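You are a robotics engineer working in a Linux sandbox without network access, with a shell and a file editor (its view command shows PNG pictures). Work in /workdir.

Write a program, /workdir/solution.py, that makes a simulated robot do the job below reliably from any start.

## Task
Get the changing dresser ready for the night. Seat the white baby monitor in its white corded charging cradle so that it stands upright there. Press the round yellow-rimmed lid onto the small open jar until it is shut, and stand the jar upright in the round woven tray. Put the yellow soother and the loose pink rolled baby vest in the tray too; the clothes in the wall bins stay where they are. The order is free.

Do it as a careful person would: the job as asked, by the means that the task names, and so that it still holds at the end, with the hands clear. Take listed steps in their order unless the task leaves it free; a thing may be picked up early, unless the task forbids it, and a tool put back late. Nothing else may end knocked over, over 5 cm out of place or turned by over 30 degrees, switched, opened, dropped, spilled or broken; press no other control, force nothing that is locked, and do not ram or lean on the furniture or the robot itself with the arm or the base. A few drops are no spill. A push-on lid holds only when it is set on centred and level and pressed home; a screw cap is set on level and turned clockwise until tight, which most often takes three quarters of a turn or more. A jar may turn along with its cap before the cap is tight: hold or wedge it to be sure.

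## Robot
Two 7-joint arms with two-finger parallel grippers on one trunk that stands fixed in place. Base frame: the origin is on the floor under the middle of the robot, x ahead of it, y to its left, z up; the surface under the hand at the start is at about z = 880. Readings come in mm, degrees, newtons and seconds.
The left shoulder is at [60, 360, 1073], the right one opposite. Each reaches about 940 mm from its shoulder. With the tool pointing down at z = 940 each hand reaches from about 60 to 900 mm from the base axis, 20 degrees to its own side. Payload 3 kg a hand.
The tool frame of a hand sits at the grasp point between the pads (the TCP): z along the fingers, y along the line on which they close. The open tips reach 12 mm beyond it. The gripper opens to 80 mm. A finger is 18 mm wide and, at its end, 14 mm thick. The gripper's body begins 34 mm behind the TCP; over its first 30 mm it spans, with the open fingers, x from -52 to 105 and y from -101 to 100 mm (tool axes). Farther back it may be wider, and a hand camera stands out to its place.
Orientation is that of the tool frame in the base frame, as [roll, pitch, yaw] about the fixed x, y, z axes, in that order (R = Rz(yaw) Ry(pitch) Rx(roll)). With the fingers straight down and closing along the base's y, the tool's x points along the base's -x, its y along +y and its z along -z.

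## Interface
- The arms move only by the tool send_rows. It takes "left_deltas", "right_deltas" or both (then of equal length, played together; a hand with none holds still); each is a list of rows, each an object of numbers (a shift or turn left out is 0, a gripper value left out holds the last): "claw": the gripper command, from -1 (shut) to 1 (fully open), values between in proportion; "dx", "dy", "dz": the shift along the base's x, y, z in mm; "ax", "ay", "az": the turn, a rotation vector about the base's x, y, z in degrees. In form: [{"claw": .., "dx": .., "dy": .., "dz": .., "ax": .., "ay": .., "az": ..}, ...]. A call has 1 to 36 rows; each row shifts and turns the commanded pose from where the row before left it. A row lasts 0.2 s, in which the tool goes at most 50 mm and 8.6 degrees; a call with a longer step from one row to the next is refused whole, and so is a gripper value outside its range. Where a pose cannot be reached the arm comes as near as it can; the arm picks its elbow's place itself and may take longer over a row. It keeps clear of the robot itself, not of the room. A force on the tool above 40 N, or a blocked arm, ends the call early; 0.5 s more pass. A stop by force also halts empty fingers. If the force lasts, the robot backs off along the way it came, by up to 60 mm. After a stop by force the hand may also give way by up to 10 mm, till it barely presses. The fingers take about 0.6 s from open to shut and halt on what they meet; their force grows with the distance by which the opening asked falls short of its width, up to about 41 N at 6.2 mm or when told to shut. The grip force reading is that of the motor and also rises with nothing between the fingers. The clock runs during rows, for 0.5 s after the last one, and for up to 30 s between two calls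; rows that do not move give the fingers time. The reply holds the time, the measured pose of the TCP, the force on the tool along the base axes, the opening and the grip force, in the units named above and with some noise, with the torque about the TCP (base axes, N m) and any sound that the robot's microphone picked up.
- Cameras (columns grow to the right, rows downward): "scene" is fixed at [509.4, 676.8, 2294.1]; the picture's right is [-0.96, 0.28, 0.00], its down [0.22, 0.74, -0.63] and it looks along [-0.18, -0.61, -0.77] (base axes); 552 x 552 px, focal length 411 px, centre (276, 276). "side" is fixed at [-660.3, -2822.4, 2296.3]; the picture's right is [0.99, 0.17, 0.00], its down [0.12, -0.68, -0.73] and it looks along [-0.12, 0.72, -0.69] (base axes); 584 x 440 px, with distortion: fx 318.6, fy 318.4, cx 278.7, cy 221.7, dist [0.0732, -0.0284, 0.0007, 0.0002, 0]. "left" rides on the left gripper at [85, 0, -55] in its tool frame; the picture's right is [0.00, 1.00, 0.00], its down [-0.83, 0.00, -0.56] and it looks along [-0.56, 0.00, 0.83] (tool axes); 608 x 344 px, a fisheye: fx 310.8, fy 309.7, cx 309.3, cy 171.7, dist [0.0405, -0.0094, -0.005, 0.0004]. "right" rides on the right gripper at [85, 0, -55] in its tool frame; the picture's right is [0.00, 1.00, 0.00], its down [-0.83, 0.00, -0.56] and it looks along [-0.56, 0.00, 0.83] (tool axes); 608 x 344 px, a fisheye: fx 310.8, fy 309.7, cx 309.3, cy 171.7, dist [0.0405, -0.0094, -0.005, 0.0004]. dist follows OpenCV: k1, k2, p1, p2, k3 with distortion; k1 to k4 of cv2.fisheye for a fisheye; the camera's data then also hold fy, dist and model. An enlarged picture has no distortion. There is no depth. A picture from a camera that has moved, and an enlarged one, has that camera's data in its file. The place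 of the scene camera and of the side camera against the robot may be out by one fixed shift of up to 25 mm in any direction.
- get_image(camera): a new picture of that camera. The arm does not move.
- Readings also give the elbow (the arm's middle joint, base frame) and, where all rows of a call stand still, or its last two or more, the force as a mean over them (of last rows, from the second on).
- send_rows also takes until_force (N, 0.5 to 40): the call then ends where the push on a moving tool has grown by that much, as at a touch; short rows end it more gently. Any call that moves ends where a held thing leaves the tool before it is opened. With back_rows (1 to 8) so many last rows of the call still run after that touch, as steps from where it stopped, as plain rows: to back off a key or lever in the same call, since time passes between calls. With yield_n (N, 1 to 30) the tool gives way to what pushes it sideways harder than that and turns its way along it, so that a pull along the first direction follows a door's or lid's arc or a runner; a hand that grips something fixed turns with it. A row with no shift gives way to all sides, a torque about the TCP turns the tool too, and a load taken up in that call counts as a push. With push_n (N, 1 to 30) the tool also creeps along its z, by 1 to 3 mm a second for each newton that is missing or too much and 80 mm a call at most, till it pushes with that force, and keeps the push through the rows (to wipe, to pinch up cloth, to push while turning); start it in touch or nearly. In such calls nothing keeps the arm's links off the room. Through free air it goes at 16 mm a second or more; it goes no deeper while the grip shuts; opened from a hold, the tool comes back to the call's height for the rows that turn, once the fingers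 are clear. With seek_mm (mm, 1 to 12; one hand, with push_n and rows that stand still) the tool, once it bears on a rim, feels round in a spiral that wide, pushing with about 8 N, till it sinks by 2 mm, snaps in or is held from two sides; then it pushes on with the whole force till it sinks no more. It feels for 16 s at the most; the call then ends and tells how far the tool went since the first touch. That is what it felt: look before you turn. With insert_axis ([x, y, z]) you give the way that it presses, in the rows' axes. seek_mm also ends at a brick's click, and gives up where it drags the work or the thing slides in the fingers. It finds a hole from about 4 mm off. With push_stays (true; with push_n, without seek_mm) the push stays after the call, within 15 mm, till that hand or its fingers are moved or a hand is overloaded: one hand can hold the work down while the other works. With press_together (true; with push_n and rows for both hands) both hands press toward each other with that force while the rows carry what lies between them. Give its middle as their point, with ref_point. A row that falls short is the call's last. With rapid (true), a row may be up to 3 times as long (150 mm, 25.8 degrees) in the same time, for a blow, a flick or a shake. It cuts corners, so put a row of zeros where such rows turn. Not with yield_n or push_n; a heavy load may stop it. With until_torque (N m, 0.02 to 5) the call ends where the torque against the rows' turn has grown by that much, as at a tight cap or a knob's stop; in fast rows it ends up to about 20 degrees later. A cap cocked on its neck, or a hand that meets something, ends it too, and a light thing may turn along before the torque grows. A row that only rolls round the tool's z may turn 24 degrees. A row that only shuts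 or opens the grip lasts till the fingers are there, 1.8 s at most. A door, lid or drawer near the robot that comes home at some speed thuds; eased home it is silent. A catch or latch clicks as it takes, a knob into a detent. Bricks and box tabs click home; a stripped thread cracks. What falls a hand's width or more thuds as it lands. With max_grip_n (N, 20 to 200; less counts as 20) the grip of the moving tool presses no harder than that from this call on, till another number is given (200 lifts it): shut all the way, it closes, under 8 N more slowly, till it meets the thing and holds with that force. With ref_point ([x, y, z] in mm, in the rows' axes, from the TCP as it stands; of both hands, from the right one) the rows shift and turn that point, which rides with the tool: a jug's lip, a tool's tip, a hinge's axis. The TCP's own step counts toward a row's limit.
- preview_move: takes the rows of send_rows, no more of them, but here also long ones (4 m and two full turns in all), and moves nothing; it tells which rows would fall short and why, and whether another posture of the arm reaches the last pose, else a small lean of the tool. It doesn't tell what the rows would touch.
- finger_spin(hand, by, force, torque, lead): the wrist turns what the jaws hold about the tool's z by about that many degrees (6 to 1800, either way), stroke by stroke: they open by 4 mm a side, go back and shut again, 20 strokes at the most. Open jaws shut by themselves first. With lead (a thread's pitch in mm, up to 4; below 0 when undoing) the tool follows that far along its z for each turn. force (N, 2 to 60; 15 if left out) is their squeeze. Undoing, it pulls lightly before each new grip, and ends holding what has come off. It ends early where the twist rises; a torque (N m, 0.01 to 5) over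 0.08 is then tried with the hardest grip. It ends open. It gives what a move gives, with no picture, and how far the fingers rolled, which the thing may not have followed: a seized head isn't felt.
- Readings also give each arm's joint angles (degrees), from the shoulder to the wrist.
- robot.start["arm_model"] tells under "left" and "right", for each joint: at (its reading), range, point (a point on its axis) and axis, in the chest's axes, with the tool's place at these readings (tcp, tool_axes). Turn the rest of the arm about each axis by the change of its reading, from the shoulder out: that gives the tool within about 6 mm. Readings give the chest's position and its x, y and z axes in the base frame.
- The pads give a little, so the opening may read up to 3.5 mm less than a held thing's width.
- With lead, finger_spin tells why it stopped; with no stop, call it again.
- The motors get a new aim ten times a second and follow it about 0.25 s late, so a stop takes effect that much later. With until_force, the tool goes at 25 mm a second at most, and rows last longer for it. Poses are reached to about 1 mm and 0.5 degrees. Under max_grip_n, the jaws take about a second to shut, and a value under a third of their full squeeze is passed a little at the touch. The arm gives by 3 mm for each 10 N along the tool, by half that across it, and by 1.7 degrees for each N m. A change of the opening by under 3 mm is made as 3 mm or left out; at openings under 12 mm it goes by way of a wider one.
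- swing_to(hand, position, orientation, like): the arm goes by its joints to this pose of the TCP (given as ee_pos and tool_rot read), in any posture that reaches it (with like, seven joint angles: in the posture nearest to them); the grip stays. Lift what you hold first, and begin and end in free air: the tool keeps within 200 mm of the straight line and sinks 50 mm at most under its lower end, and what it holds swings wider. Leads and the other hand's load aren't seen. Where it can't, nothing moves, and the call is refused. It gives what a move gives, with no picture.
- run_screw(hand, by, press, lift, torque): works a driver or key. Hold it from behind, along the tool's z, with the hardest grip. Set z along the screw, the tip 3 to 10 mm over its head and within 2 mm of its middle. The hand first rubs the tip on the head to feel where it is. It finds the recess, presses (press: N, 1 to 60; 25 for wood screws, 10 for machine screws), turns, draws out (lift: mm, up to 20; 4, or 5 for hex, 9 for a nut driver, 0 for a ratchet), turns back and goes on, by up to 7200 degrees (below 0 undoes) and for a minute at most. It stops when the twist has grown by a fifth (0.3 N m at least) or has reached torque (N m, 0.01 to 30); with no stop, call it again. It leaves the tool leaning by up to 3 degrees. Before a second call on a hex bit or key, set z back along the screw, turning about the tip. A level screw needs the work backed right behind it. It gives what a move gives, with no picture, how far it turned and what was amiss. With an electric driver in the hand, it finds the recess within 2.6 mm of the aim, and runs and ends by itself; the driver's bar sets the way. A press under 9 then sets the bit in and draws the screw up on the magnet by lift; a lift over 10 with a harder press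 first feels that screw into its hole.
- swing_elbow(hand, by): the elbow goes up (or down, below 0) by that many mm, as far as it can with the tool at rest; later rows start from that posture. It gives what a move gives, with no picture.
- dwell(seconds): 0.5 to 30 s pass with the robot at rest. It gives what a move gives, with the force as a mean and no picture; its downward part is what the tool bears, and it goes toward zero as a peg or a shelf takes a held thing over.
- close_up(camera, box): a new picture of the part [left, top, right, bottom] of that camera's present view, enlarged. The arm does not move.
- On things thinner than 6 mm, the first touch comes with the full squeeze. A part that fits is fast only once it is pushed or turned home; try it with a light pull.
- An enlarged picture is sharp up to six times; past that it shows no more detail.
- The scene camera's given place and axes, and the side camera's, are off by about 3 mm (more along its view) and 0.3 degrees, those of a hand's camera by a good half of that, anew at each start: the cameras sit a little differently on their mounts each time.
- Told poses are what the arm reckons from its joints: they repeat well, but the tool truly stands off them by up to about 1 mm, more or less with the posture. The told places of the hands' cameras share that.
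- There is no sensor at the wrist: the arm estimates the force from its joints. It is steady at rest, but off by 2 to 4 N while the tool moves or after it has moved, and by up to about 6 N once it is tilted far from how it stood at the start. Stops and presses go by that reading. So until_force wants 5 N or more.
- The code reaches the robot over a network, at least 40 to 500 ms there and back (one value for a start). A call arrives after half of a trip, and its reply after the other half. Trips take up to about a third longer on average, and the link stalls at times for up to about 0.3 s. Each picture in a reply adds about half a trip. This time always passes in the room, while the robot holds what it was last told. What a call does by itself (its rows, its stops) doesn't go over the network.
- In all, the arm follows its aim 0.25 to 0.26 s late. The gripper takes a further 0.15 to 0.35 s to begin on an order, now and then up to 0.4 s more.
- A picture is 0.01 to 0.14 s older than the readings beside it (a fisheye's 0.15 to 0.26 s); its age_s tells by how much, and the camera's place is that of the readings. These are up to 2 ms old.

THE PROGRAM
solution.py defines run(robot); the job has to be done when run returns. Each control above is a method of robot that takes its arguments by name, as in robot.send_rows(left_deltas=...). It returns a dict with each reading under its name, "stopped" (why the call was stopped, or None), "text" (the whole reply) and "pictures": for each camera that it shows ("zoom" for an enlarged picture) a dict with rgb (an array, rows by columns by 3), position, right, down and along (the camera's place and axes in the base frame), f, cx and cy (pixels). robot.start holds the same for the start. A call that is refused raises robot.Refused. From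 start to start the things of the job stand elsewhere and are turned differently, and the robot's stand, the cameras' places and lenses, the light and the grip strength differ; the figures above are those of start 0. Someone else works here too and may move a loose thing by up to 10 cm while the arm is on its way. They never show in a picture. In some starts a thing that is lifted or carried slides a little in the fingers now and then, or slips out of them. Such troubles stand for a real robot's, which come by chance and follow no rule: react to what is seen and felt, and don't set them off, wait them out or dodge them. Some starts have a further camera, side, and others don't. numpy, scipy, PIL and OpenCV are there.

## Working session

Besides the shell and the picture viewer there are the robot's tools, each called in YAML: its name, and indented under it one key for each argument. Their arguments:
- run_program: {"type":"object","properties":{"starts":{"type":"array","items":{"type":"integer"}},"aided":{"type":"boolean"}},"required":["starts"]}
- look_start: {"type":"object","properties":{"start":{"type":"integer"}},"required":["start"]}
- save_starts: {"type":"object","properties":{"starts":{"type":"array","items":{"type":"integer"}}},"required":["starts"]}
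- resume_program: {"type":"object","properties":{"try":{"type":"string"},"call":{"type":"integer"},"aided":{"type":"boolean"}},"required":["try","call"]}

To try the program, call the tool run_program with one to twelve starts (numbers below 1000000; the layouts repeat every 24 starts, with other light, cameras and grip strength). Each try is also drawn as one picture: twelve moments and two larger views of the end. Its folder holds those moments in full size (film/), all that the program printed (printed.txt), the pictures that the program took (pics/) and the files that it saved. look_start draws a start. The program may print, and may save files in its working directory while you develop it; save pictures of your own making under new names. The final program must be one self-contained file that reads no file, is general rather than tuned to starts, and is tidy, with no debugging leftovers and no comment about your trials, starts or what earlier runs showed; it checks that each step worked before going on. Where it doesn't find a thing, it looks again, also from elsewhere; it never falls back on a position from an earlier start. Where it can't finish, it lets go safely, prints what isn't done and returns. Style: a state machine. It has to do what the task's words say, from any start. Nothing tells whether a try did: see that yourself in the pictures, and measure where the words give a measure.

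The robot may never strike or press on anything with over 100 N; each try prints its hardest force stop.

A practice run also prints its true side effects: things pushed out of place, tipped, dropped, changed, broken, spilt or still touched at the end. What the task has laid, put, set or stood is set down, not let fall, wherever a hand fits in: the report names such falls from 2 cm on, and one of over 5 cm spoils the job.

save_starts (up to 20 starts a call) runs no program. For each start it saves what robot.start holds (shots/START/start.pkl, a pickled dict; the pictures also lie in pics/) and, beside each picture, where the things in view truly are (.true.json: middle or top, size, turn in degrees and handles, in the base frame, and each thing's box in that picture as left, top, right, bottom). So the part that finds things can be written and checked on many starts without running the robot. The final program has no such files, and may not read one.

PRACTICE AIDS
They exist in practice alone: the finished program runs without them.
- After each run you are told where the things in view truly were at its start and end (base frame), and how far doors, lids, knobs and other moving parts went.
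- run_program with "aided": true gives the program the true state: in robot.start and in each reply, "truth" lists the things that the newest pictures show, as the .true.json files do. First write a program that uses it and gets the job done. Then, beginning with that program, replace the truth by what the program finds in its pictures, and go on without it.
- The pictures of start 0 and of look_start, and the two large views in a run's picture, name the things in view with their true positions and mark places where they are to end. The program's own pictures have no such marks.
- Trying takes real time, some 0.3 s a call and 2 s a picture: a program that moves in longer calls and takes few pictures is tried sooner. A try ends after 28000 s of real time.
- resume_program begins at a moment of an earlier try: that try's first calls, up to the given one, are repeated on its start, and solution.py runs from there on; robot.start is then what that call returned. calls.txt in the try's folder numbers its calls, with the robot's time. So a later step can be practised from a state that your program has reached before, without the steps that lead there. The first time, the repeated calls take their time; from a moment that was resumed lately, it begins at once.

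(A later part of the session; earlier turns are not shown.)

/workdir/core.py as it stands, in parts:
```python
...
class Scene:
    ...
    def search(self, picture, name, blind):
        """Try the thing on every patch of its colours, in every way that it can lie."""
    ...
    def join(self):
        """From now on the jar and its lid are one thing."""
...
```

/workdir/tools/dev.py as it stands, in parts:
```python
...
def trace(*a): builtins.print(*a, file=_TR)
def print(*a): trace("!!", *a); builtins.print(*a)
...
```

run_program:
  starts: [8,17,18,19,20,21,22,23,34,36,40,41]
  aided: true

```text
start 8: the program ran to its end; ended at 356 s after 237 calls; force stops 0; side effects: none; picture: runs/009_start8/film.png
truly, at the start (base frame, mm): baby monitor middle [564.0, 180.0, 951.0], turned -36.0 degrees; monitor cradle seat top [657.0, 276.0, 908.0], turned -85.0 degrees; shaver charger middle [-1454.0, -2460.0, 875.0], turned 95.0 degrees; clay mask jar middle [310.0, 336.0, 905.0], turned 65.0 degrees; seagrass tray middle [681.0, -281.0, 904.0], turned 40.0 degrees; soother middle [363.0, -165.0, 895.0], turned 153.0 degrees; rolled baby vest middle [377.0, -290.0, 902.0], turned 148.0 degrees; week rack monday bin middle [710.0, 186.0, 1194.0], turned to -0.0 degrees (shut 0.0, open 48.0); week rack tuesday bin middle [721.0, 55.0, 1194.0], turned to -0.0 degrees (shut 0.0, open 48.0); week rack thursday bin middle [744.0, -208.0, 1194.0], turned to -0.0 degrees (shut 0.0, open 48.0); week rack wednesday bin middle [733.0, -77.0, 1194.0], turned to -0.0 degrees (shut 0.0, open 48.0); lid middle [320.0, 186.0, 885.0], turned 5.0 degrees; monitor cradle middle [657.0, 276.0, 910.0], turned -85.0 degrees; week rack friday bin middle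 [756.0, -340.0, 1194.0], turned to -0.0 degrees (shut 0.0, open 48.0); monitor cradle plug middle [766.0, 376.0, 1000.0], turned -85.0 degrees; teddy bear middle [689.0, 269.0, 1503.0], turned -85.0 degrees
truly, at the end (base frame, mm): baby monitor middle [660.0, 275.0, 979.0], turned -86.0 degrees; monitor cradle seat top [657.0, 276.0, 908.0], turned -85.0 degrees; shaver charger middle [-1454.0, -2460.0, 875.0], turned 95.0 degrees; clay mask jar middle [679.0, -293.0, 911.0], turned 31.0 degrees; seagrass tray middle [681.0, -281.0, 904.0], turned 40.0 degrees; soother middle [631.0, -224.0, 901.0], turned -133.0 degrees; rolled baby vest middle [612.0, -313.0, 908.0], turned 123.0 degrees; rolled used nappy middle [410.0, -569.0, 905.0], turned 35.0 degrees; rolled used nappy middle [500.0, -561.0, 905.0], turned 5.0 degrees
truly, parts that move: week rack monday bin turns from 0 (shut) to 48 (open) degrees: -0 at the start, -0 to -0 on the way, -0 at the end; week rack tuesday bin turns from 0 (shut) to 48 (open) degrees: -0 at the start, -0 to -0 on the way, -0 at the end; week rack thursday bin turns from 0 (shut) to 48 (open) degrees: -0 at the start, -0 to -0 on the way, -0 at the end; week rack wednesday bin turns from 0 (shut) to 48 (open) degrees: -0 at the start, -0 to -0 on the way, -0 at the end; week rack friday bin turns from 0 (shut) to 48 (open) degrees: -0 at the start, -0 to -0 on the way, -0 at the end; changing dresser nappy drawer slides from 0 (shut) to 340 (open) mm: 0 at the start, 0 to 0 on the way, 0 at the end; changing dresser cream drawer slides from 0 (shut) to 340 (open) mm: 0 at the start, 0 to 0 on the way, 0 at the end; week rack saturday bin turns from 0 (shut) to 48 (open) degrees: -0 at the start, -0 to -0 on the way, -0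 at the end
CARRY: the soother slipped from the fingers
APPROACH: the fingers met something on the way to the shut jar
APPROACH: the fingers met something on the way to the shut jar
APPROACH: the fingers met something on the way to the shut jar
APPROACH: the fingers met something on the way to the shut jar
APPROACH: the fingers met something on the way to the shut jar
APPROACH: the fingers met something on the way to the shut jar
tries {'setbacks': 7, 'shut jar': 7} pics 70 cpu 49

start 17: the program ran to its end; ended at 321 s after 198 calls; force stops 0; side effects: none; picture: runs/009_start17/film.png
truly, at the start (base frame, mm): baby monitor middle [689.0, 19.0, 951.0], turned 138.0 degrees; monitor cradle seat top [880.0, 197.0, 908.0], turned -95.0 degrees; shaver charger middle [-1691.0, -2112.0, 875.0], turned 85.0 degrees; clay mask jar middle [862.0, 315.0, 905.0], turned -32.0 degrees; seagrass tray middle [801.0, -343.0, 904.0], turned 151.0 degrees; soother middle [504.0, -40.0, 895.0], turned 98.0 degrees; rolled baby vest middle [526.0, -226.0, 902.0], turned 85.0 degrees; week rack thursday bin middle [879.0, -295.0, 1194.0], turned to -0.0 degrees (shut 0.0, open 48.0); week rack wednesday bin middle [891.0, -164.0, 1194.0], turned to -0.0 degrees (shut 0.0, open 48.0); lid middle [533.0, 170.0, 885.0], turned -5.0 degrees; rolled baby vest middle [899.0, -269.0, 1178.0], turned -95.0 degrees; rolled baby leggings middle [907.0, -193.0, 1178.0], turned -95.0 degrees; rolled baby leggings middle [894.0, -324.0, 1178.0], turned -95.0 degrees; rolled baby vest middle [912.0, -138.0, 1178.0], turned -95.0 degrees; week rack friday bin middle [866.0, -426.0, 1194.0], turned to -0.0 degrees (shut 0.0, open 48.0); week rack monday bin middle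 [916.0, 99.0, 1194.0], turned to -0.0 degrees (shut 0.0, open 48.0)
truly, at the end (base frame, mm): baby monitor middle [881.0, 201.0, 979.0], turned -96.0 degrees; monitor cradle seat top [880.0, 197.0, 908.0], turned -95.0 degrees; shaver charger middle [-1691.0, -2112.0, 875.0], turned 85.0 degrees; clay mask jar middle [799.0, -383.0, 911.0], turned -60.0 degrees; seagrass tray middle [801.0, -343.0, 904.0], turned 151.0 degrees; soother middle [753.0, -284.0, 901.0], turned 178.0 degrees; rolled baby vest middle [726.0, -344.0, 908.0], turned 86.0 degrees; rolled used nappy middle [485.0, -589.0, 905.0], turned 25.0 degrees
truly, parts that move: week rack thursday bin turns from 0 (shut) to 48 (open) degrees: -0 at the start, -0 to -0 on the way, -0 at the end; week rack wednesday bin turns from 0 (shut) to 48 (open) degrees: -0 at the start, -0 to -0 on the way, -0 at the end; week rack friday bin turns from 0 (shut) to 48 (open) degrees: -0 at the start, -0 to -0 on the way, -0 at the end; week rack monday bin turns from 0 (shut) to 48 (open) degrees: -0 at the start, -0 to -0 on the way, -0 at the end; week rack tuesday bin turns from 0 (shut) to 48 (open) degrees: -0 at the start, -0 to -0 on the way, -0 at the end; changing dresser nappy drawer slides from 0 (shut) to 340 (open) mm: 0 at the start, 0 to 0 on the way, 0 at the end; week rack saturday bin turns from 0 (shut) to 48 (open) degrees: -0 at the start, -0 to -0 on the way, -0 at the end; changing dresser cream drawer slides from 0 (shut) to 340 (open) mm: 0 at the start, 0 to 0 on the way, 0 at the end
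tries {'monitor': 2} pics 61 cpu 24

start 18: the program ran to its end; ended at 383 s after 297 calls; force stops 0; side effects: none; picture: runs/009_start18/film.png
truly, at the start (base frame, mm): baby monitor middle [457.0, 197.0, 951.0], turned -33.0 degrees; monitor cradle seat top [685.0, 276.0, 908.0], turned -84.0 degrees; shaver charger middle [-1393.0, -2485.0, 875.0], turned 96.0 degrees; clay mask jar middle [418.0, 291.0, 905.0], turned 16.0 degrees; seagrass tray middle [710.0, -223.0, 904.0], turned 55.0 degrees; soother middle [394.0, 53.0, 895.0], turned 173.0 degrees; rolled baby vest middle [420.0, -247.0, 902.0], turned -35.0 degrees; week rack monday bin middle [739.0, 187.0, 1194.0], turned to -0.0 degrees (shut 0.0, open 48.0); week rack wednesday bin middle [765.0, -75.0, 1194.0], turned to -0.0 degrees (shut 0.0, open 48.0); week rack thursday bin middle [778.0, -207.0, 1194.0], turned to -0.0 degrees (shut 0.0, open 48.0); week rack tuesday bin middle [752.0, 56.0, 1194.0], turned to -0.0 degrees (shut 0.0, open 48.0); lid middle [350.0, 182.0, 885.0], turned 6.0 degrees; week rack friday bin middle [792.0, -338.0, 1194.0], turned to -0.0 degrees (shut 0.0, open 48.0); tissue box middle [758.0, -128.0, 1464.0], turned -84.0 degrees; monitor cradle middle [685.0, 276.0, 910.0], turned -84.0 degrees; teddy bear middle [718.0, 270.0, 1503.0], turned -84.0 degrees
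truly, at the end (base frame, mm): baby monitor middle [686.0, 274.0, 979.0], turned -84.0 degrees; monitor cradle seat top [685.0, 276.0, 908.0], turned -84.0 degrees; shaver charger middle [-1393.0, -2485.0, 875.0], turned 96.0 degrees; clay mask jar middle [418.0, 291.0, 905.0], turned 16.0 degrees; seagrass tray middle [710.0, -223.0, 904.0], turned 55.0 degrees; soother middle [661.0, -165.0, 901.0], turned -86.0 degrees; rolled baby vest middle [639.0, -258.0, 908.0], turned -55.0 degrees; rolled used nappy middle [448.0, -571.0, 905.0], turned 36.0 degrees; rolled used nappy middle [538.0, -562.0, 905.0], turned 6.0 degrees
truly, parts that move: week rack monday bin turns from 0 (shut) to 48 (open) degrees: -0 at the start, -0 to -0 on the way, -0 at the end; week rack wednesday bin turns from 0 (shut) to 48 (open) degrees: -0 at the start, -0 to -0 on the way, -0 at the end; week rack thursday bin turns from 0 (shut) to 48 (open) degrees: -0 at the start, -0 to -0 on the way, -0 at the end; week rack tuesday bin turns from 0 (shut) to 48 (open) degrees: -0 at the start, -0 to -0 on the way, -0 at the end; week rack friday bin turns from 0 (shut) to 48 (open) degrees: -0 at the start, -0 to -0 on the way, -0 at the end; changing dresser nappy drawer slides from 0 (shut) to 340 (open) mm: 0 at the start, 0 to 0 on the way, 0 at the end; week rack saturday bin turns from 0 (shut) to 48 (open) degrees: -0 at the start, -0 to -0 on the way, -0 at the end; changing dresser cream drawer slides from 0 (shut) to 340 (open) mm: 0 at the start, 0 to 0 on the way, 0 at the end
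CARRY: the lid slipped from the fingers
APPROACH: the soother isn't where it was
Not done: the lid isn't on the jar
Not done: the shut jar isn't standing in the tray
tries {'setbacks': 2, 'soother': 2, 'surveys': 3} pics 86 cpu 28

start 19: the program ran to its end; ended at 196 s after 144 calls; force stops 0; side effects: none; picture: runs/009_start19/film.png
truly, at the start (base frame, mm): baby monitor middle [362.0, 75.0, 951.0], turned -3.0 degrees; monitor cradle seat top [739.0, 204.0, 908.0], turned -91.0 degrees; shaver charger middle [-1645.0, -2298.0, 875.0], turned 89.0 degrees; clay mask jar middle [534.0, 6.0, 905.0], turned -51.0 degrees; seagrass tray middle [707.0, -319.0, 904.0], turned -104.0 degrees; soother middle [360.0, -36.0, 895.0], turned -20.0 degrees; rolled baby vest middle [393.0, -350.0, 902.0], turned 78.0 degrees; week rack monday bin middle [782.0, 110.0, 1194.0], turned to -0.0 degrees (shut 0.0, open 48.0); rolled baby leggings middle [800.0, 82.0, 1178.0], turned -91.0 degrees; week rack tuesday bin middle [780.0, -22.0, 1194.0], turned to -0.0 degrees (shut 0.0, open 48.0); rolled baby vest middle [798.0, 5.0, 1178.0], turned -91.0 degrees; rolled baby leggings middle [798.0, -50.0, 1178.0], turned -91.0 degrees; teddy bear middle [770.0, 194.0, 1503.0], turned -91.0 degrees; rolled baby vest middle [796.0, -127.0, 1178.0], turned -91.0 degrees; monitor cradle middle [739.0, 204.0, 910.0], turned -91.0 degrees; body lotion pump bottle middle [767.0, -6.0, 1468.0], turned -91.0 degrees
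truly, at the end (base frame, mm): baby monitor middle [741.0, 202.0, 979.0], turned -90.0 degrees; monitor cradle seat top [739.0, 204.0, 908.0], turned -91.0 degrees; shaver charger middle [-1645.0, -2298.0, 875.0], turned 89.0 degrees; clay mask jar middle [705.0, -359.0, 911.0], turned -69.0 degrees; seagrass tray middle [707.0, -319.0, 904.0], turned -104.0 degrees; soother middle [658.0, -260.0, 901.0], turned 31.0 degrees; rolled baby vest middle [634.0, -321.0, 908.0], turned 92.0 degrees; rolled used nappy middle [406.0, -610.0, 905.0], turned 29.0 degrees; rolled used nappy middle [496.0, -612.0, 905.0], turned -1.0 degrees
truly, parts that move: week rack monday bin turns from 0 (shut) to 48 (open) degrees: -0 at the start, -0 to -0 on the way, -0 at the end; week rack tuesday bin turns from 0 (shut) to 48 (open) degrees: -0 at the start, -0 to -0 on the way, -0 at the end; changing dresser nappy drawer slides from 0 (shut) to 340 (open) mm: 0 at the start, 0 to 0 on the way, 0 at the end; changing dresser cream drawer slides from 0 (shut) to 340 (open) mm: 0 at the start, 0 to 0 on the way, 0 at the end; week rack friday bin turns from 0 (shut) to 48 (open) degrees: -0 at the start, -0 to -0 on the way, -0 at the end; week rack thursday bin turns from 0 (shut) to 48 (open) degrees: -0 at the start, -0 to -0 on the way, -0 at the end; week rack wednesday bin turns from 0 (shut) to 48 (open) degrees: -0 at the start, -0 to -0 on the way, -0 at the end; week rack saturday bin turns from 0 (shut) to 48 (open) degrees: -0 at the start, -0 to -0 on the way, -0 at the end
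tries {} pics 46 cpu 22

start 20: the program ran to its end; ended at 270 s after 168 calls; force stops 0; side effects: none; picture: runs/009_start20/film.png
truly, at the start (base frame, mm): baby monitor middle [543.0, 224.0, 951.0], turned -118.0 degrees; monitor cradle seat top [664.0, 216.0, 908.0], turned -88.0 degrees; shaver charger middle [-1589.0, -2405.0, 875.0], turned 92.0 degrees; clay mask jar middle [313.0, 310.0, 905.0], turned 66.0 degrees; seagrass tray middle [622.0, -163.0, 904.0], turned 5.0 degrees; soother middle [499.0, 46.0, 895.0], turned -162.0 degrees; rolled baby vest middle [405.0, -249.0, 902.0], turned -135.0 degrees; week rack wednesday bin middle [721.0, -140.0, 1194.0], turned to -0.0 degrees (shut 0.0, open 48.0); week rack thursday bin middle [726.0, -272.0, 1194.0], turned to -0.0 degrees (shut 0.0, open 48.0); week rack tuesday bin middle [717.0, -8.0, 1194.0], turned to -0.0 degrees (shut 0.0, open 48.0); lid middle [323.0, 144.0, 885.0], turned 2.0 degrees; week rack monday bin middle [712.0, 124.0, 1194.0], turned to -0.0 degrees (shut 0.0, open 48.0); week rack friday bin middle [731.0, -404.0, 1194.0], turned to -0.0 degrees (shut 0.0, open 48.0); tissue box middle [710.0, -193.0, 1464.0], turned -88.0 degrees; monitor cradle middle [664.0, 216.0, 910.0], turned -88.0 degrees; stacking rings middle [717.0, -393.0, 1447.0], turned -88.0 degrees
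truly, at the end (base frame, mm): baby monitor middle [666.0, 214.0, 979.0], turned -85.0 degrees; monitor cradle seat top [664.0, 216.0, 908.0], turned -88.0 degrees; shaver charger middle [-1589.0, -2405.0, 875.0], turned 92.0 degrees; clay mask jar middle [605.0, -94.0, 911.0], turned 68.0 degrees; seagrass tray middle [622.0, -163.0, 904.0], turned 5.0 degrees; soother middle [574.0, -221.0, 901.0], turned -174.0 degrees; rolled baby vest middle [576.0, -164.0, 908.0], turned -94.0 degrees; rolled used nappy middle [373.0, -615.0, 905.0], turned 32.0 degrees; rolled used nappy middle [463.0, -612.0, 905.0], turned 2.0 degrees
truly, parts that move: week rack wednesday bin turns from 0 (shut) to 48 (open) degrees: -0 at the start, -0 to -0 on the way, -0 at the end; week rack thursday bin turns from 0 (shut) to 48 (open) degrees: -0 at the start, -0 to -0 on the way, -0 at the end; week rack tuesday bin turns from 0 (shut) to 48 (open) degrees: -0 at the start, -0 to -0 on the way, -0 at the end; week rack monday bin turns from 0 (shut) to 48 (open) degrees: -0 at the start, -0 to -0 on the way, -0 at the end; week rack friday bin turns from 0 (shut) to 48 (open) degrees: -0 at the start, -0 to -0 on the way, -0 at the end; changing dresser nappy drawer slides from 0 (shut) to 340 (open) mm: 0 at the start, 0 to 0 on the way, 0 at the end; week rack saturday bin turns from 0 (shut) to 48 (open) degrees: -0 at the start, -0 to -0 on the way, -0 at the end
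tries {} pics 51 cpu 24

start 21: the program ran to its end; ended at 205 s after 143 calls; force stops 0; side effects: none; picture: runs/009_start21/film.png
truly, at the start (base frame, mm): baby monitor middle [465.0, 229.0, 951.0], turned -149.0 degrees; monitor cradle seat top [659.0, 210.0, 908.0], turned -87.0 degrees; shaver charger middle [-1563.0, -2437.0, 875.0], turned 93.0 degrees; clay mask jar middle [564.0, 9.0, 905.0], turned 143.0 degrees; seagrass tray middle [627.0, -270.0, 904.0], turned 20.0 degrees; soother middle [269.0, -40.0, 895.0], turned 92.0 degrees; rolled baby vest middle [356.0, -328.0, 902.0], turned -18.0 degrees; week rack monday bin middle [708.0, 118.0, 1194.0], turned to -0.0 degrees (shut 0.0, open 48.0); week rack thursday bin middle [727.0, -278.0, 1194.0], turned to -0.0 degrees (shut 0.0, open 48.0); lid middle [319.0, 134.0, 885.0], turned 3.0 degrees; monitor cradle middle [659.0, 210.0, 910.0], turned -87.0 degrees; monitor cradle plug middle [773.0, 305.0, 1000.0], turned -87.0 degrees; stacking rings middle [720.0, -398.0, 1447.0], turned -87.0 degrees; blue ring middle [720.0, -398.0, 1404.0], turned -87.0 degrees; green ring middle [720.0, -398.0, 1425.0], turned -87.0 degrees; teddy bear middle [692.0, 201.0, 1503.0], turned -87.0 degrees
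truly, at the end (base frame, mm): baby monitor middle [662.0, 205.0, 979.0], turned -87.0 degrees; monitor cradle seat top [659.0, 210.0, 908.0], turned -87.0 degrees; shaver charger middle [-1563.0, -2437.0, 875.0], turned 93.0 degrees; clay mask jar middle [578.0, -329.0, 911.0], turned -169.0 degrees; seagrass tray middle [627.0, -270.0, 904.0], turned 20.0 degrees; soother middle [552.0, -270.0, 901.0], turned 15.0 degrees; rolled baby vest middle [627.0, -272.0, 908.0], turned 43.0 degrees; rolled used nappy middle [378.0, -624.0, 905.0], turned 33.0 degrees; rolled used nappy middle [468.0, -620.0, 905.0], turned 3.0 degrees
truly, parts that move: week rack monday bin turns from 0 (shut) to 48 (open) degrees: -0 at the start, -0 to -0 on the way, -0 at the end; week rack thursday bin turns from 0 (shut) to 48 (open) degrees: -0 at the start, -0 to -0 on the way, -0 at the end; changing dresser nappy drawer slides from 0 (shut) to 340 (open) mm: 0 at the start, 0 to 0 on the way, 0 at the end; week rack tuesday bin turns from 0 (shut) to 48 (open) degrees: -0 at the start, -0 to -0 on the way, -0 at the end; week rack wednesday bin turns from 0 (shut) to 48 (open) degrees: -0 at the start, -0 to -0 on the way, -0 at the end; changing dresser cream drawer slides from 0 (shut) to 340 (open) mm: 0 at the start, 0 to 0 on the way, 0 at the end
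tries {} pics 46 cpu 19

start 22: the program ran to its end; ended at 239 s after 172 calls; force stops 0; side effects: none; picture: runs/009_start22/film.png
truly, at the start (base frame, mm): baby monitor middle [463.0, 199.0, 951.0], turned -80.0 degrees; monitor cradle seat top [674.0, 304.0, 908.0], turned -84.0 degrees; shaver charger middle [-1412.0, -2451.0, 875.0], turned 96.0 degrees; clay mask jar middle [508.0, 369.0, 905.0], turned 117.0 degrees; seagrass tray middle [667.0, -232.0, 904.0], turned -84.0 degrees; soother middle [317.0, 12.0, 895.0], turned -149.0 degrees; rolled baby vest middle [347.0, -238.0, 902.0], turned -109.0 degrees; week rack thursday bin middle [766.0, -179.0, 1194.0], turned to -0.0 degrees (shut 0.0, open 48.0); rolled baby vest middle [781.0, -150.0, 1178.0], turned -84.0 degrees; rolled baby leggings middle [787.0, -205.0, 1178.0], turned -84.0 degrees; week rack wednesday bin middle [753.0, -48.0, 1194.0], turned to -0.0 degrees (shut 0.0, open 48.0); rolled baby leggings middle [774.0, -74.0, 1178.0], turned -84.0 degrees; rolled baby vest middle [794.0, -282.0, 1178.0], turned -84.0 degrees; week rack friday bin middle [779.0, -311.0, 1194.0], turned to -0.0 degrees (shut 0.0, open 48.0); week rack monday bin middle [727.0, 215.0, 1194.0], turned to -0.0 degrees (shut 0.0, open 48.0); rolled baby leggings middle [761.0, 58.0, 1178.0], turned -84.0 degrees
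truly, at the end (base frame, mm): baby monitor middle [675.0, 301.0, 979.0], turned -83.0 degrees; monitor cradle seat top [674.0, 304.0, 908.0], turned -84.0 degrees; shaver charger middle [-1412.0, -2451.0, 875.0], turned 96.0 degrees; clay mask jar middle [649.0, -306.0, 911.0], turned -176.0 degrees; seagrass tray middle [667.0, -232.0, 904.0], turned -84.0 degrees; soother middle [649.0, -159.0, 901.0], turned -136.0 degrees; rolled baby vest middle [622.0, -232.0, 908.0], turned -89.0 degrees; rolled used nappy middle [435.0, -543.0, 905.0], turned 36.0 degrees; rolled used nappy middle [524.0, -534.0, 905.0], turned 6.0 degrees
truly, parts that move: week rack thursday bin turns from 0 (shut) to 48 (open) degrees: -0 at the start, -0 to -0 on the way, -0 at the end; week rack wednesday bin turns from 0 (shut) to 48 (open) degrees: -0 at the start, -0 to -0 on the way, -0 at the end; week rack friday bin turns from 0 (shut) to 48 (open) degrees: -0 at the start, -0 to -0 on the way, -0 at the end; week rack monday bin turns from 0 (shut) to 48 (open) degrees: -0 at the start, -0 to -0 on the way, -0 at the end; week rack tuesday bin turns from 0 (shut) to 48 (open) degrees: -0 at the start, -0 to -0 on the way, -0 at the end; changing dresser nappy drawer slides from 0 (shut) to 340 (open) mm: 0 at the start, 0 to 0 on the way, 0 at the end; changing dresser cream drawer slides from 0 (shut) to 340 (open) mm: 0 at the start, 0 to 0 on the way, 0 at the end; week rack saturday bin turns from 0 (shut) to 48 (open) degrees: -0 at the start, -0 to -0 on the way, -0 at the end
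tries {'shut jar': 2} pics 54 cpu 25

start 23: the program ran to its end; ended at 350 s after 226 calls; force stops 0; side effects: none; picture: runs/009_start23/film.png
truly, at the start (base frame, mm): baby monitor middle [355.0, 99.0, 951.0], turned -38.0 degrees; monitor cradle seat top [657.0, 285.0, 908.0], turned -83.0 degrees; clay mask jar middle [489.0, 384.0, 905.0], turned -140.0 degrees; seagrass tray middle [681.0, -145.0, 904.0], turned -47.0 degrees; soother middle [499.0, 187.0, 895.0], turned -155.0 degrees; rolled baby vest middle [412.0, -253.0, 902.0], turned -66.0 degrees; week rack wednesday bin middle [745.0, -65.0, 1194.0], turned to -0.0 degrees (shut 0.0, open 48.0); week rack monday bin middle [713.0, 197.0, 1194.0], turned to -0.0 degrees (shut 0.0, open 48.0); rolled baby vest middle [760.0, -36.0, 1178.0], turned -83.0 degrees; rolled baby leggings middle [766.0, -90.0, 1178.0], turned -83.0 degrees; week rack tuesday bin middle [729.0, 66.0, 1194.0], turned to -0.0 degrees (shut 0.0, open 48.0); week rack thursday bin middle [761.0, -196.0, 1194.0], turned to -0.0 degrees (shut 0.0, open 48.0); rolled baby leggings middle [750.0, 41.0, 1178.0], turned -83.0 degrees; rolled baby vest middle [776.0, -167.0, 1178.0], turned -83.0 degrees; rolled baby leggings middle [734.0, 172.0, 1178.0], turned -83.0 degrees; rolled baby vest middle [744.0, 95.0, 1178.0], turned -83.0 degrees
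truly, at the end (base frame, mm): baby monitor middle [660.0, 284.0, 979.0], turned -83.0 degrees; monitor cradle seat top [657.0, 285.0, 908.0], turned -83.0 degrees; clay mask jar middle [437.0, -20.0, 905.0], turned -89.0 degrees; seagrass tray middle [681.0, -145.0, 904.0], turned -47.0 degrees; soother middle [633.0, -87.0, 901.0], turned -93.0 degrees; rolled baby vest middle [610.0, -179.0, 908.0], turned -66.0 degrees; rolled used nappy middle [439.0, -568.0, 905.0], turned 37.0 degrees; rolled used nappy middle [528.0, -557.0, 905.0], turned 7.0 degrees
truly, parts that move: week rack wednesday bin turns from 0 (shut) to 48 (open) degrees: -0 at the start, -0 to -0 on the way, -0 at the end; week rack monday bin turns from 0 (shut) to 48 (open) degrees: -0 at the start, -0 to -0 on the way, -0 at the end; week rack tuesday bin turns from 0 (shut) to 48 (open) degrees: -0 at the start, -0 to -0 on the way, -0 at the end; week rack thursday bin turns from 0 (shut) to 48 (open) degrees: -0 at the start, -0 to -0 on the way, -0 at the end; week rack friday bin turns from 0 (shut) to 48 (open) degrees: -0 at the start, -0 to -0 on the way, -0 at the end; changing dresser nappy drawer slides from 0 (shut) to 340 (open) mm: 0 at the start, 0 to 0 on the way, 0 at the end; changing dresser cream drawer slides from 0 (shut) to 340 (open) mm: 0 at the start, 0 to 0 on the way, 0 at the end; week rack saturday bin turns from 0 (shut) to 48 (open) degrees: -0 at the start, -0 to -0 on the way, -0 at the end
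CARRY: the shut jar can't be brought to its place
CARRY: the shut jar can't be brought to its place
APPROACH: the fingers met something on the way to the shut jar
APPROACH: the fingers met something on the way to the shut jar
APPROACH: the fingers met something on the way to the shut jar
APPROACH: the shut jar isn't where it was
APPROACH: the fingers met something on the way to the shut jar
Not done: the shut jar isn't standing in the tray
tries {'shut jar': 7, 'setbacks': 7, 'surveys': 3} pics 68 cpu 56

start 34: the program ran to its end; ended at 316 s after 169 calls; force stops 0; side effects: none; picture: runs/009_start34/film.png
truly, at the start (base frame, mm): baby monitor middle [394.0, -161.0, 951.0], turned 178.0 degrees; monitor cradle seat top [648.0, 229.0, 908.0], turned -84.0 degrees; clay mask jar middle [479.0, 247.0, 905.0], turned 38.0 degrees; seagrass tray middle [639.0, -356.0, 904.0], turned -180.0 degrees; soother middle [500.0, 11.0, 895.0], turned 31.0 degrees; rolled baby vest middle [314.0, -218.0, 902.0], turned -89.0 degrees; week rack monday bin middle [703.0, 140.0, 1194.0], turned to -0.0 degrees (shut 0.0, open 48.0); rolled baby leggings middle [724.0, 115.0, 1178.0], turned -84.0 degrees; rolled baby vest middle [733.0, 38.0, 1178.0], turned -84.0 degrees; week rack tuesday bin middle [717.0, 9.0, 1194.0], turned to -0.0 degrees (shut 0.0, open 48.0); rolled baby leggings middle [739.0, -16.0, 1178.0], turned -84.0 degrees; teddy bear middle [681.0, 222.0, 1503.0], turned -84.0 degrees; week rack thursday bin middle [746.0, -254.0, 1194.0], turned to -0.0 degrees (shut 0.0, open 48.0); body lotion pump bottle middle [703.0, 23.0, 1468.0], turned -84.0 degrees; week rack wednesday bin middle [732.0, -122.0, 1194.0], turned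 to -0.0 degrees (shut 0.0, open 48.0); rolled baby vest middle [747.0, -93.0, 1178.0], turned -84.0 degrees
truly, at the end (base frame, mm): baby monitor middle [655.0, 235.0, 979.0], turned -80.0 degrees; monitor cradle seat top [648.0, 229.0, 908.0], turned -84.0 degrees; clay mask jar middle [567.0, -321.0, 911.0], turned -12.0 degrees; seagrass tray middle [639.0, -356.0, 904.0], turned -180.0 degrees; soother middle [635.0, -315.0, 901.0], turned 61.0 degrees; rolled baby vest middle [605.0, -384.0, 908.0], turned -49.0 degrees; rolled used nappy middle [419.0, -621.0, 905.0], turned 36.0 degrees; rolled used nappy middle [509.0, -611.0, 905.0], turned 6.0 degrees; t-shirt on a hanger middle [462.0, 757.0, 1578.0], turned 6.0 degrees
truly, parts that move: week rack monday bin turns from 0 (shut) to 48 (open) degrees: -0 at the start, -0 to -0 on the way, -0 at the end; week rack tuesday bin turns from 0 (shut) to 48 (open) degrees: -0 at the start, -0 to -0 on the way, -0 at the end; week rack thursday bin turns from 0 (shut) to 48 (open) degrees: -0 at the start, -0 to -0 on the way, -0 at the end; week rack wednesday bin turns from 0 (shut) to 48 (open) degrees: -0 at the start, -0 to -0 on the way, -0 at the end; changing dresser nappy drawer slides from 0 (shut) to 340 (open) mm: 0 at the start, 0 to 0 on the way, 0 at the end; week rack friday bin turns from 0 (shut) to 48 (open) degrees: -0 at the start, -0 to -0 on the way, -0 at the end; week rack saturday bin turns from 0 (shut) to 48 (open) degrees: -0 at the start, -0 to -0 on the way, -0 at the end; changing dresser cream drawer slides from 0 (shut) to 340 (open) mm: 0 at the start, 0 to 0 on the way, 0 at the end
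APPROACH: the monitor isn't where it was
APPROACH: the monitor isn't where it was
tries {'monitor': 3, 'setbacks': 2} pics 52 cpu 24

start 36: the program ran to its end; ended at 317 s after 229 calls; force stops 0; side effects: cradle was pushed out of place; picture: runs/009_start36/film.png
truly, at the start (base frame, mm): baby monitor middle [566.0, 27.0, 951.0], turned -75.0 degrees; monitor cradle seat top [717.0, 171.0, 908.0], turned -89.0 degrees; shaver charger middle [-1593.0, -2399.0, 875.0], turned 91.0 degrees; clay mask jar middle [568.0, 173.0, 905.0], turned -109.0 degrees; seagrass tray middle [674.0, -316.0, 904.0], turned -160.0 degrees; soother middle [393.0, -69.0, 895.0], turned 100.0 degrees; rolled baby vest middle [348.0, -227.0, 902.0], turned 64.0 degrees; week rack thursday bin middle [768.0, -319.0, 1194.0], turned to -0.0 degrees (shut 0.0, open 48.0); week rack monday bin middle [763.0, 77.0, 1194.0], turned to -0.0 degrees (shut 0.0, open 48.0); rolled baby vest middle [786.0, -291.0, 1178.0], turned -89.0 degrees; week rack wednesday bin middle [766.0, -187.0, 1194.0], turned to -0.0 degrees (shut 0.0, open 48.0); rolled baby leggings middle [786.0, -346.0, 1178.0], turned -89.0 degrees; rolled baby leggings middle [781.0, 50.0, 1178.0], turned -89.0 degrees; rolled baby leggings middle [785.0, -214.0, 1178.0], turned -89.0 degrees; week rack friday bin middle [769.0, -450.0, 1194.0], turned to -0.0 degrees (shut 0.0, open 48.0); rolled baby vest middle [787.0, -423.0, 1178.0], turned -89.0 degrees
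truly, at the end (base frame, mm): baby monitor middle [719.0, 131.0, 951.0], turned -88.0 degrees; monitor cradle seat top [788.0, 173.0, 908.0], turned -80.0 degrees; shaver charger middle [-1593.0, -2399.0, 875.0], turned 91.0 degrees; clay mask jar middle [658.0, -245.0, 911.0], turned -89.0 degrees; seagrass tray middle [674.0, -316.0, 904.0], turned -160.0 degrees; soother middle [658.0, -390.0, 901.0], turned 98.0 degrees; rolled baby vest middle [633.0, -316.0, 908.0], turned 79.0 degrees; rolled used nappy middle [407.0, -653.0, 905.0], turned 31.0 degrees; rolled used nappy middle [497.0, -652.0, 905.0], turned 1.0 degrees
truly, parts that move: week rack thursday bin turns from 0 (shut) to 48 (open) degrees: -0 at the start, -0 to -0 on the way, -0 at the end; week rack monday bin turns from 0 (shut) to 48 (open) degrees: -0 at the start, -0 to -0 on the way, -0 at the end; week rack wednesday bin turns from 0 (shut) to 48 (open) degrees: -0 at the start, -0 to -0 on the way, -0 at the end; week rack friday bin turns from 0 (shut) to 48 (open) degrees: -0 at the start, -0 to -0 on the way, -0 at the end; week rack tuesday bin turns from 0 (shut) to 48 (open) degrees: -0 at the start, -0 to -0 on the way, -0 at the end; changing dresser nappy drawer slides from 0 (shut) to 340 (open) mm: 0 at the start, 0 to 0 on the way, 0 at the end; week rack saturday bin turns from 0 (shut) to 48 (open) degrees: -0 at the start, -0 to -0 on the way, -0 at the end; changing dresser cream drawer slides from 0 (shut) to 340 (open) mm: 0 at the start, 0 to 0 on the way, 0 at the end
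Not done: the monitor isn't seated in its cradle
tries {'surveys': 3} pics 70 cpu 33

start 40: the program ran to its end; ended at 232 s after 176 calls; force stops 0; side effects: none; picture: runs/009_start40/film.png
truly, at the start (base frame, mm): baby monitor middle [485.0, 50.0, 951.0], turned -146.0 degrees; monitor cradle seat top [738.0, 240.0, 908.0], turned -84.0 degrees; clay mask jar middle [703.0, 76.0, 905.0], turned -55.0 degrees; seagrass tray middle [755.0, -164.0, 904.0], turned 97.0 degrees; soother middle [594.0, 75.0, 895.0], turned -163.0 degrees; rolled baby vest middle [465.0, -301.0, 902.0], turned 74.0 degrees; week rack thursday bin middle [831.0, -243.0, 1194.0], turned to -0.0 degrees (shut 0.0, open 48.0); week rack friday bin middle [844.0, -375.0, 1194.0], turned to -0.0 degrees (shut 0.0, open 48.0); rolled baby leggings middle [851.0, -269.0, 1178.0], turned -84.0 degrees; rolled baby vest middle [846.0, -214.0, 1178.0], turned -84.0 degrees; rolled baby leggings middle [839.0, -138.0, 1178.0], turned -84.0 degrees; week rack wednesday bin middle [818.0, -112.0, 1194.0], turned to -0.0 degrees (shut 0.0, open 48.0); week rack monday bin middle [792.0, 151.0, 1194.0], turned to -0.0 degrees (shut 0.0, open 48.0); week rack saturday bin middle [856.0, -506.0, 1194.0], turned to -0.0 degrees (shut 0.0, open 48.0); lid middle [403.0, 147.0, 885.0], turned 6.0 degrees; stacking rings middle [830.0, -364.0, 1447.0], turned -84.0 degrees
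truly, at the end (base frame, mm): baby monitor middle [741.0, 234.0, 979.0], turned -87.0 degrees; monitor cradle seat top [738.0, 240.0, 908.0], turned -84.0 degrees; clay mask jar middle [753.0, -204.0, 911.0], turned -69.0 degrees; seagrass tray middle [755.0, -164.0, 904.0], turned 97.0 degrees; soother middle [706.0, -105.0, 901.0], turned -129.0 degrees; rolled baby vest middle [677.0, -165.0, 908.0], turned 88.0 degrees; rolled used nappy middle [500.0, -608.0, 905.0], turned 36.0 degrees
truly, parts that move: week rack thursday bin turns from 0 (shut) to 48 (open) degrees: -0 at the start, -0 to -0 on the way, -0 at the end; week rack friday bin turns from 0 (shut) to 48 (open) degrees: -0 at the start, -0 to -0 on the way, -0 at the end; week rack wednesday bin turns from 0 (shut) to 48 (open) degrees: -0 at the start, -0 to -0 on the way, -0 at the end; week rack monday bin turns from 0 (shut) to 48 (open) degrees: -0 at the start, -0 to -0 on the way, -0 at the end; week rack saturday bin turns from 0 (shut) to 48 (open) degrees: -0 at the start, -0 to -0 on the way, -0 at the end; week rack tuesday bin turns from 0 (shut) to 48 (open) degrees: -0 at the start, -0 to -0 on the way, -0 at the end; changing dresser nappy drawer slides from 0 (shut) to 340 (open) mm: 0 at the start, 0 to 0 on the way, 0 at the end; changing dresser cream drawer slides from 0 (shut) to 340 (open) mm: 0 at the start, 0 to 0 on the way, 0 at the end
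tries {} pics 56 cpu 26

start 41: the program ran to its end; ended at 260 s after 197 calls; force stops 0; side effects: none; picture: runs/009_start41/film.png
truly, at the start (base frame, mm): baby monitor middle [689.0, 19.0, 951.0], turned 138.0 degrees; monitor cradle seat top [880.0, 197.0, 908.0], turned -95.0 degrees; clay mask jar middle [862.0, 315.0, 905.0], turned -32.0 degrees; seagrass tray middle [801.0, -343.0, 904.0], turned 151.0 degrees; soother middle [504.0, -40.0, 895.0], turned 98.0 degrees; rolled baby vest middle [526.0, -226.0, 902.0], turned 85.0 degrees; lid middle [533.0, 169.0, 885.0], turned -5.0 degrees; week rack thursday bin middle [879.0, -295.0, 1194.0], turned to -0.0 degrees (shut 0.0, open 48.0); week rack wednesday bin middle [891.0, -164.0, 1194.0], turned to -0.0 degrees (shut 0.0, open 48.0); rolled baby vest middle [912.0, -138.0, 1178.0], turned -95.0 degrees; week rack friday bin middle [866.0, -426.0, 1194.0], turned to -0.0 degrees (shut 0.0, open 48.0); week rack monday bin middle [916.0, 99.0, 1194.0], turned to -0.0 degrees (shut 0.0, open 48.0); tissue box middle [873.0, -214.0, 1464.0], turned -95.0 degrees; week rack tuesday bin middle [903.0, -32.0, 1194.0], turned to -0.0 degrees (shut 0.0, open 48.0); rolled baby leggings middle [919.0, -61.0, 1178.0], turned -95.0 degrees; stacking rings middle [855.0, -413.0, 1447.0], turned -95.0 degrees
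truly, at the end (base frame, mm): baby monitor middle [880.0, 200.0, 979.0], turned -95.0 degrees; monitor cradle seat top [880.0, 197.0, 908.0], turned -95.0 degrees; clay mask jar middle [799.0, -382.0, 911.0], turned -72.0 degrees; seagrass tray middle [801.0, -343.0, 904.0], turned 151.0 degrees; soother middle [753.0, -285.0, 901.0], turned 178.0 degrees; rolled baby vest middle [725.0, -341.0, 908.0], turned 85.0 degrees; rolled used nappy middle [484.0, -589.0, 905.0], turned 25.0 degrees
truly, parts that move: week rack thursday bin turns from 0 (shut) to 48 (open) degrees: -0 at the start, -0 to -0 on the way, -0 at the end; week rack wednesday bin turns from 0 (shut) to 48 (open) degrees: -0 at the start, -0 to -0 on the way, -0 at the end; week rack friday bin turns from 0 (shut) to 48 (open) degrees: -0 at the start, -0 to -0 on the way, -0 at the end; week rack monday bin turns from 0 (shut) to 48 (open) degrees: -0 at the start, -0 to -0 on the way, -0 at the end; week rack tuesday bin turns from 0 (shut) to 48 (open) degrees: -0 at the start, -0 to -0 on the way, -0 at the end; changing dresser nappy drawer slides from 0 (shut) to 340 (open) mm: 0 at the start, 0 to 0 on the way, 0 at the end; week rack saturday bin turns from 0 (shut) to 48 (open) degrees: -0 at the start, -0 to -0 on the way, -0 at the end; changing dresser cream drawer slides from 0 (shut) to 340 (open) mm: 0 at the start, 0 to 0 on the way, 0 at the end
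tries {'monitor': 2} pics 62 cpu 24
```

```bash
cd /workdir; cat > tools/tr.sh <<'E'
#!/bin/bash
# tr.sh RUN.START PATTERN NLINES [KEEP-regex of things] [nth]
d=$(printf "/workdir/runs/%03d_start%s" ${1%.*} ${1#*.})
n=$(grep -n -- "$2" $d/trace.txt | sed -n "${5:-1}p" | cut -d: -f1)
tail -n +$((n-${B:-0})) $d/trace.txt | head -$3 | python3 -c "
import sys,re
keep=re.compile(r'${4:-.}')
for l in sys.stdin:
    l=l.rstrip()
    if ' look ' in l:
        p=l.split(' | '); l=' | '.join(p[:1]+[x for x in p[1:] if keep.search(x[:8])])
    l=re.sub(r'send_rows |uf- |\.\d(?= |\])(?=.*w\d)|stopped in |\((left|right) hand\)','',l)
    if '${J:-}'=='': l=re.sub(r' J\[[^]]*\]','',l)
    print(l[:230].strip())"
E
chmod +x tools/tr.sh; tools/tr.sh 9.36 "MOVE monitor" 42 'cradle|monit'
```

```text
MOVE monitor left cost 4 w34 [564 34 976 -76 30] -> [721 178 1000 -89 30]  cpu0.2
APPROACH
#110 t167 r n8 [249 -468 1229 0 -0] w79.9 g0.1 F[-1 -1 0]
#112 t171 l n15 [554 67 1036 -75 30] w68.0 g0.0 F[2 1 0]
#113 look l | monito s0.84v0.9 e[0.9 -0.8]
#114 t174 l n10 uf8 [560 51 1006 -76 29] w68.0 g0.1 F[1 2 1]
#115 look l | monito s0.86v0.8 e[1.2 -1.0]
#116 t177 l n10 uf8 [566 33 976 -75 30] w68.0 g0.0 F[1 1 2]
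#117 look l | monito s0.94v0.6 e[1.3 -1.1]
GRASP
#118 t179 l n1 [566 33 976 -75 30] w34.0 g36.4 F[1 0 2]
#119 t180 l n2 [566 33 976 -75 30] w34.0 g35.9 F[1 1 2]
#120 t182 l n5 [566 34 1001 -75 30] w34.0 g35.7 F[0 1 -0]
#121 look l | *monito s0.95v0.5 e[0.2 -0.6 0.8] in[40.3 -0.2 86.9]
CARRY
#123 t185 l n10 [635 169 1016 -84 29] w33.7 g36.0 F[2 1 -1]
#124 look l | cradle s0.76v0.7 e[3.9 -4.8] | *monito s0.48v0.8 e[2.3 -14.8 24.6]T30 in[40.3 -0.2 86.9]
#126 t188 l n5 [720 173 1024 -88 29] w33.7 g35.9 F[-1 2 1]
#127 look l | cradle s0.14v0.3 e[-66.1 -4.8] | *monito s0.54v0.5 e[1.3 -15.0 24.5]T30 in[40.3 -0.2 86.9]
SET_DOWN
#128 t191 l n23 uf6 [720 174 1007 -88 29] w33.7 g35.5 F[0 2 1] row 10 : TOUCH
RELEASE
#129 t192 l n2 [721 174 1007 -89 29] w67.8 g0.1 F[2 2 2]
#130 t195 l n7 [720 208 1068 -89 29] w67.8 g0.1 F[1 1 1]
#131 look l | cradle s0.09v0.4 e[-67.1 -6.8] | monito s0.65v1.0 @[720 -27 897]y-89 tilt90 e[0.8 -172.9]
SURVEY
#133 t201 l n22 [351 138 1215 -0 -8] w79.8 g0.0 F[2 -0 -0]
#134 look l | cradle s0.06v1.0 | monito s0.88v0.3 LOST
#136 t205 l n10 [249 470 1229 -0 -0] w79.8 g0.0 F[1 1 1]
#138 t207 r n8 [350 -261 1215 -0 -8] w79.9 g0.0 F[-4 -1 -1]
#139 look r | cradle s0.03v0.6 | monito s0.02v0.6 LOST
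#141 t210 r n6 [478 -213 1166 -0 -12] w79.9 g0.0 F[-2 -1 1]
#142 look r | cradle s0.07v0.9 | monito s0.51v0.3 LOST
#144 t213 r n8 [427 -392 1156 -40 -9] w79.9 g0.0 F[-2 -1 1]
#145 look r | monito s0.78v0.2 LOST
#147 t217 r n16 [429 -92 1155 59 -10] w79.9 g0.0 F[-1 -0 1]
#148 look r | cradle s0.07v0.7 | monito s0.00v0.5 LOST
#150 t221 r n12 [249 -469 1229 0 0] w79.9 g0.0 F[-1 -1 2]
#152 t224 l n10 [391 147 1176 -0 11] w79.8 g0.0 F[1 1 0]
#153 look l | cradle s0.07v1.0 | monito s0.52v0.4 LOST
#155 t227 l n6 [481 77 1165 -0 -12] w79.8 g0.1 F[1 1 -0]
#156 look l | cradle s0.10v1.0 e[-67.1 -6.8] | monito s0.55v0.2 LOST
```

```bash
cd /workdir; tools/tr.sh 9.18 "MOVE lid" 38 'lid|jar' | tail -26; echo; B=4 tools/tr.sh 9.18 "!! APPROACH" 5 'soot'; echo;  B=3 tools/tr.sh 9.8 "!! CARRY" 4 'soot';  B=3 tools/tr.sh 9.17 "MOVE monitor" 26 'monit' | tail -13
```

```text
#40 look l | *lid s0.95v1.0 e[-0.6 -0.6 -0.0] in[0.8 -0.1 14.4]
CARRY
#42 t57 l n10 [419 291 997 15 -0] w20.2 g0.1 F[-4 -0 -2] row 9 : the held thing left the tool
!! CARRY: the lid slipped from the fingers
RECOVER
#43 t58 l n2 [419 291 997 15 -0] w79.8 g0.0 F[-2 -0 -2]
#44 t60 l n6 [419 291 1032 15 -0] w79.8 g0.0 F[-3 1 -0]
SURVEY
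#46 t63 l n8 [321 203 1216 6 -7] w79.8 g0.0 F[-3 -0 1]
#47 look l | jar s0.92v1.0 e[1.4 0.2] | lid s0.08v1.0 LOST
#49 t66 l n9 [250 470 1229 0 -0] w79.8 g0.0 F[-2 -1 1]
#51 t68 r n9 [363 -194 1216 6 -8] w80.0 g0.1 F[-1 0 -0]
#52 look r | jar s0.92v1.0 e[1.4 0.2] | lid s0.10v1.0 LOST
#54 t71 r n6 [488 -130 1166 6 -12] w80.0 g0.0 F[1 0 -1]
#55 look r | jar s0.86v0.7 e[1.4 0.2] | lid s0.10v1.0 LOST
#57 t74 r n8 [457 -315 1155 -33 -10] w80.0 g0.1 F[-0 1 -0]
#58 look r | lid s0.00v0.0 LOST
#60 t78 r n16 [425 -16 1156 65 -9] w80.0 g0.0 F[1 1 0]
#61 look r | jar s0.87v1.0 e[1.4 0.2] | lid s0.09v1.0 LOST
#63 t82 r n13 [248 -470 1229 0 -0] w80.0 g0.0 F[1 1 -1]
#65 t85 l n9 [360 217 1175 6 12] w79.8 g0.1 F[-2 1 -1]
#66 look l | jar s0.93v1.0 e[1.6 0.2] | lid s0.05v0.8 LOST
#68 t87 l n6 [456 158 1166 6 -11] w79.8 g0.0 F[-2 0 1]
#69 look l | jar s0.93v1.0 e[0.9 1.0] | lid s0.07v1.0 LOST
#71 t91 l n12 [393 281 1156 -63 -10] w79.8 g0.1 F[-2 1 1]
#72 look l | jar s0.88v1.0 e[-0.4 -1.3] | lid s0.08v1.0 LOST

#136 t181 r n16 [396 54 971 51 -0] w50.0 g0.0 F[1 -0 -0]
#137 look r | soothe s0.95v1.0 e[-0.5 0.2]
#138 t184 r n10 uf8 [393 53 935 52 0] w50.0 g0.1 F[1 0 1]
#139 look r | soothe s0.41v0.3 LOST
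!! APPROACH: the soother isn't where it was

#70 t98 r n15 [545 -204 981 72 -0] w16.0 g20.8 F[-1 -2 -0]
#71 look r | *soothe s0.89v0.7 e[-0.3 -0.5 -0.1] in[0.5 -0.2 20.6]
#73 t101 r n8 [631 -224 931 93 0] w9.9 g0.0 F[1 -0 3] row 8 : the held thing left the tool
!! CARRY: the soother slipped from the fingers
#145 t240 r n2 [694 14 975 -41 -21] w34.1 g28.2 F[2 2 2]
#146 t242 r n5 [694 14 1000 -41 -21] w34.1 g27.9 F[-0 2 -2]
#147 look r | *monito s0.88v0.8 e[-0.5 0.7 1.5] in[-28.6 0.2 89.4]
CARRY
#149 t246 r n11 [640 -0 998 9 -22] w34.1 g27.7 F[2 1 -0]
#150 look r | *monito s0.88v0.8 e[0.2 0.3 1.5]T1 in[-29.0 0.2 89.3]
#152 t251 r n15 [561 -21 993 84 -23] w33.8 g27.7 F[2 -2 3]
#153 look r | *monito s0.90v0.9 e[-0.8 0.1 0.8] in[-51.1 0.4 101.0]
#154 t254 r n13 uf7 [561 -21 993 84 -23] w33.8 g28.3 F[2 -1 2] row 3 : TOUCH
#155 t255 r n2 [561 -21 993 84 -23] w67.9 g0.1 F[2 -1 2]
#156 t258 r n6 [562 -7 1025 84 -23] w67.9 g0.1 F[2 -0 2]
SURVEY
#158 t262 r n15 [475 -194 1215 -5 -8] w79.8 g0.1 F[2 1 2]
```

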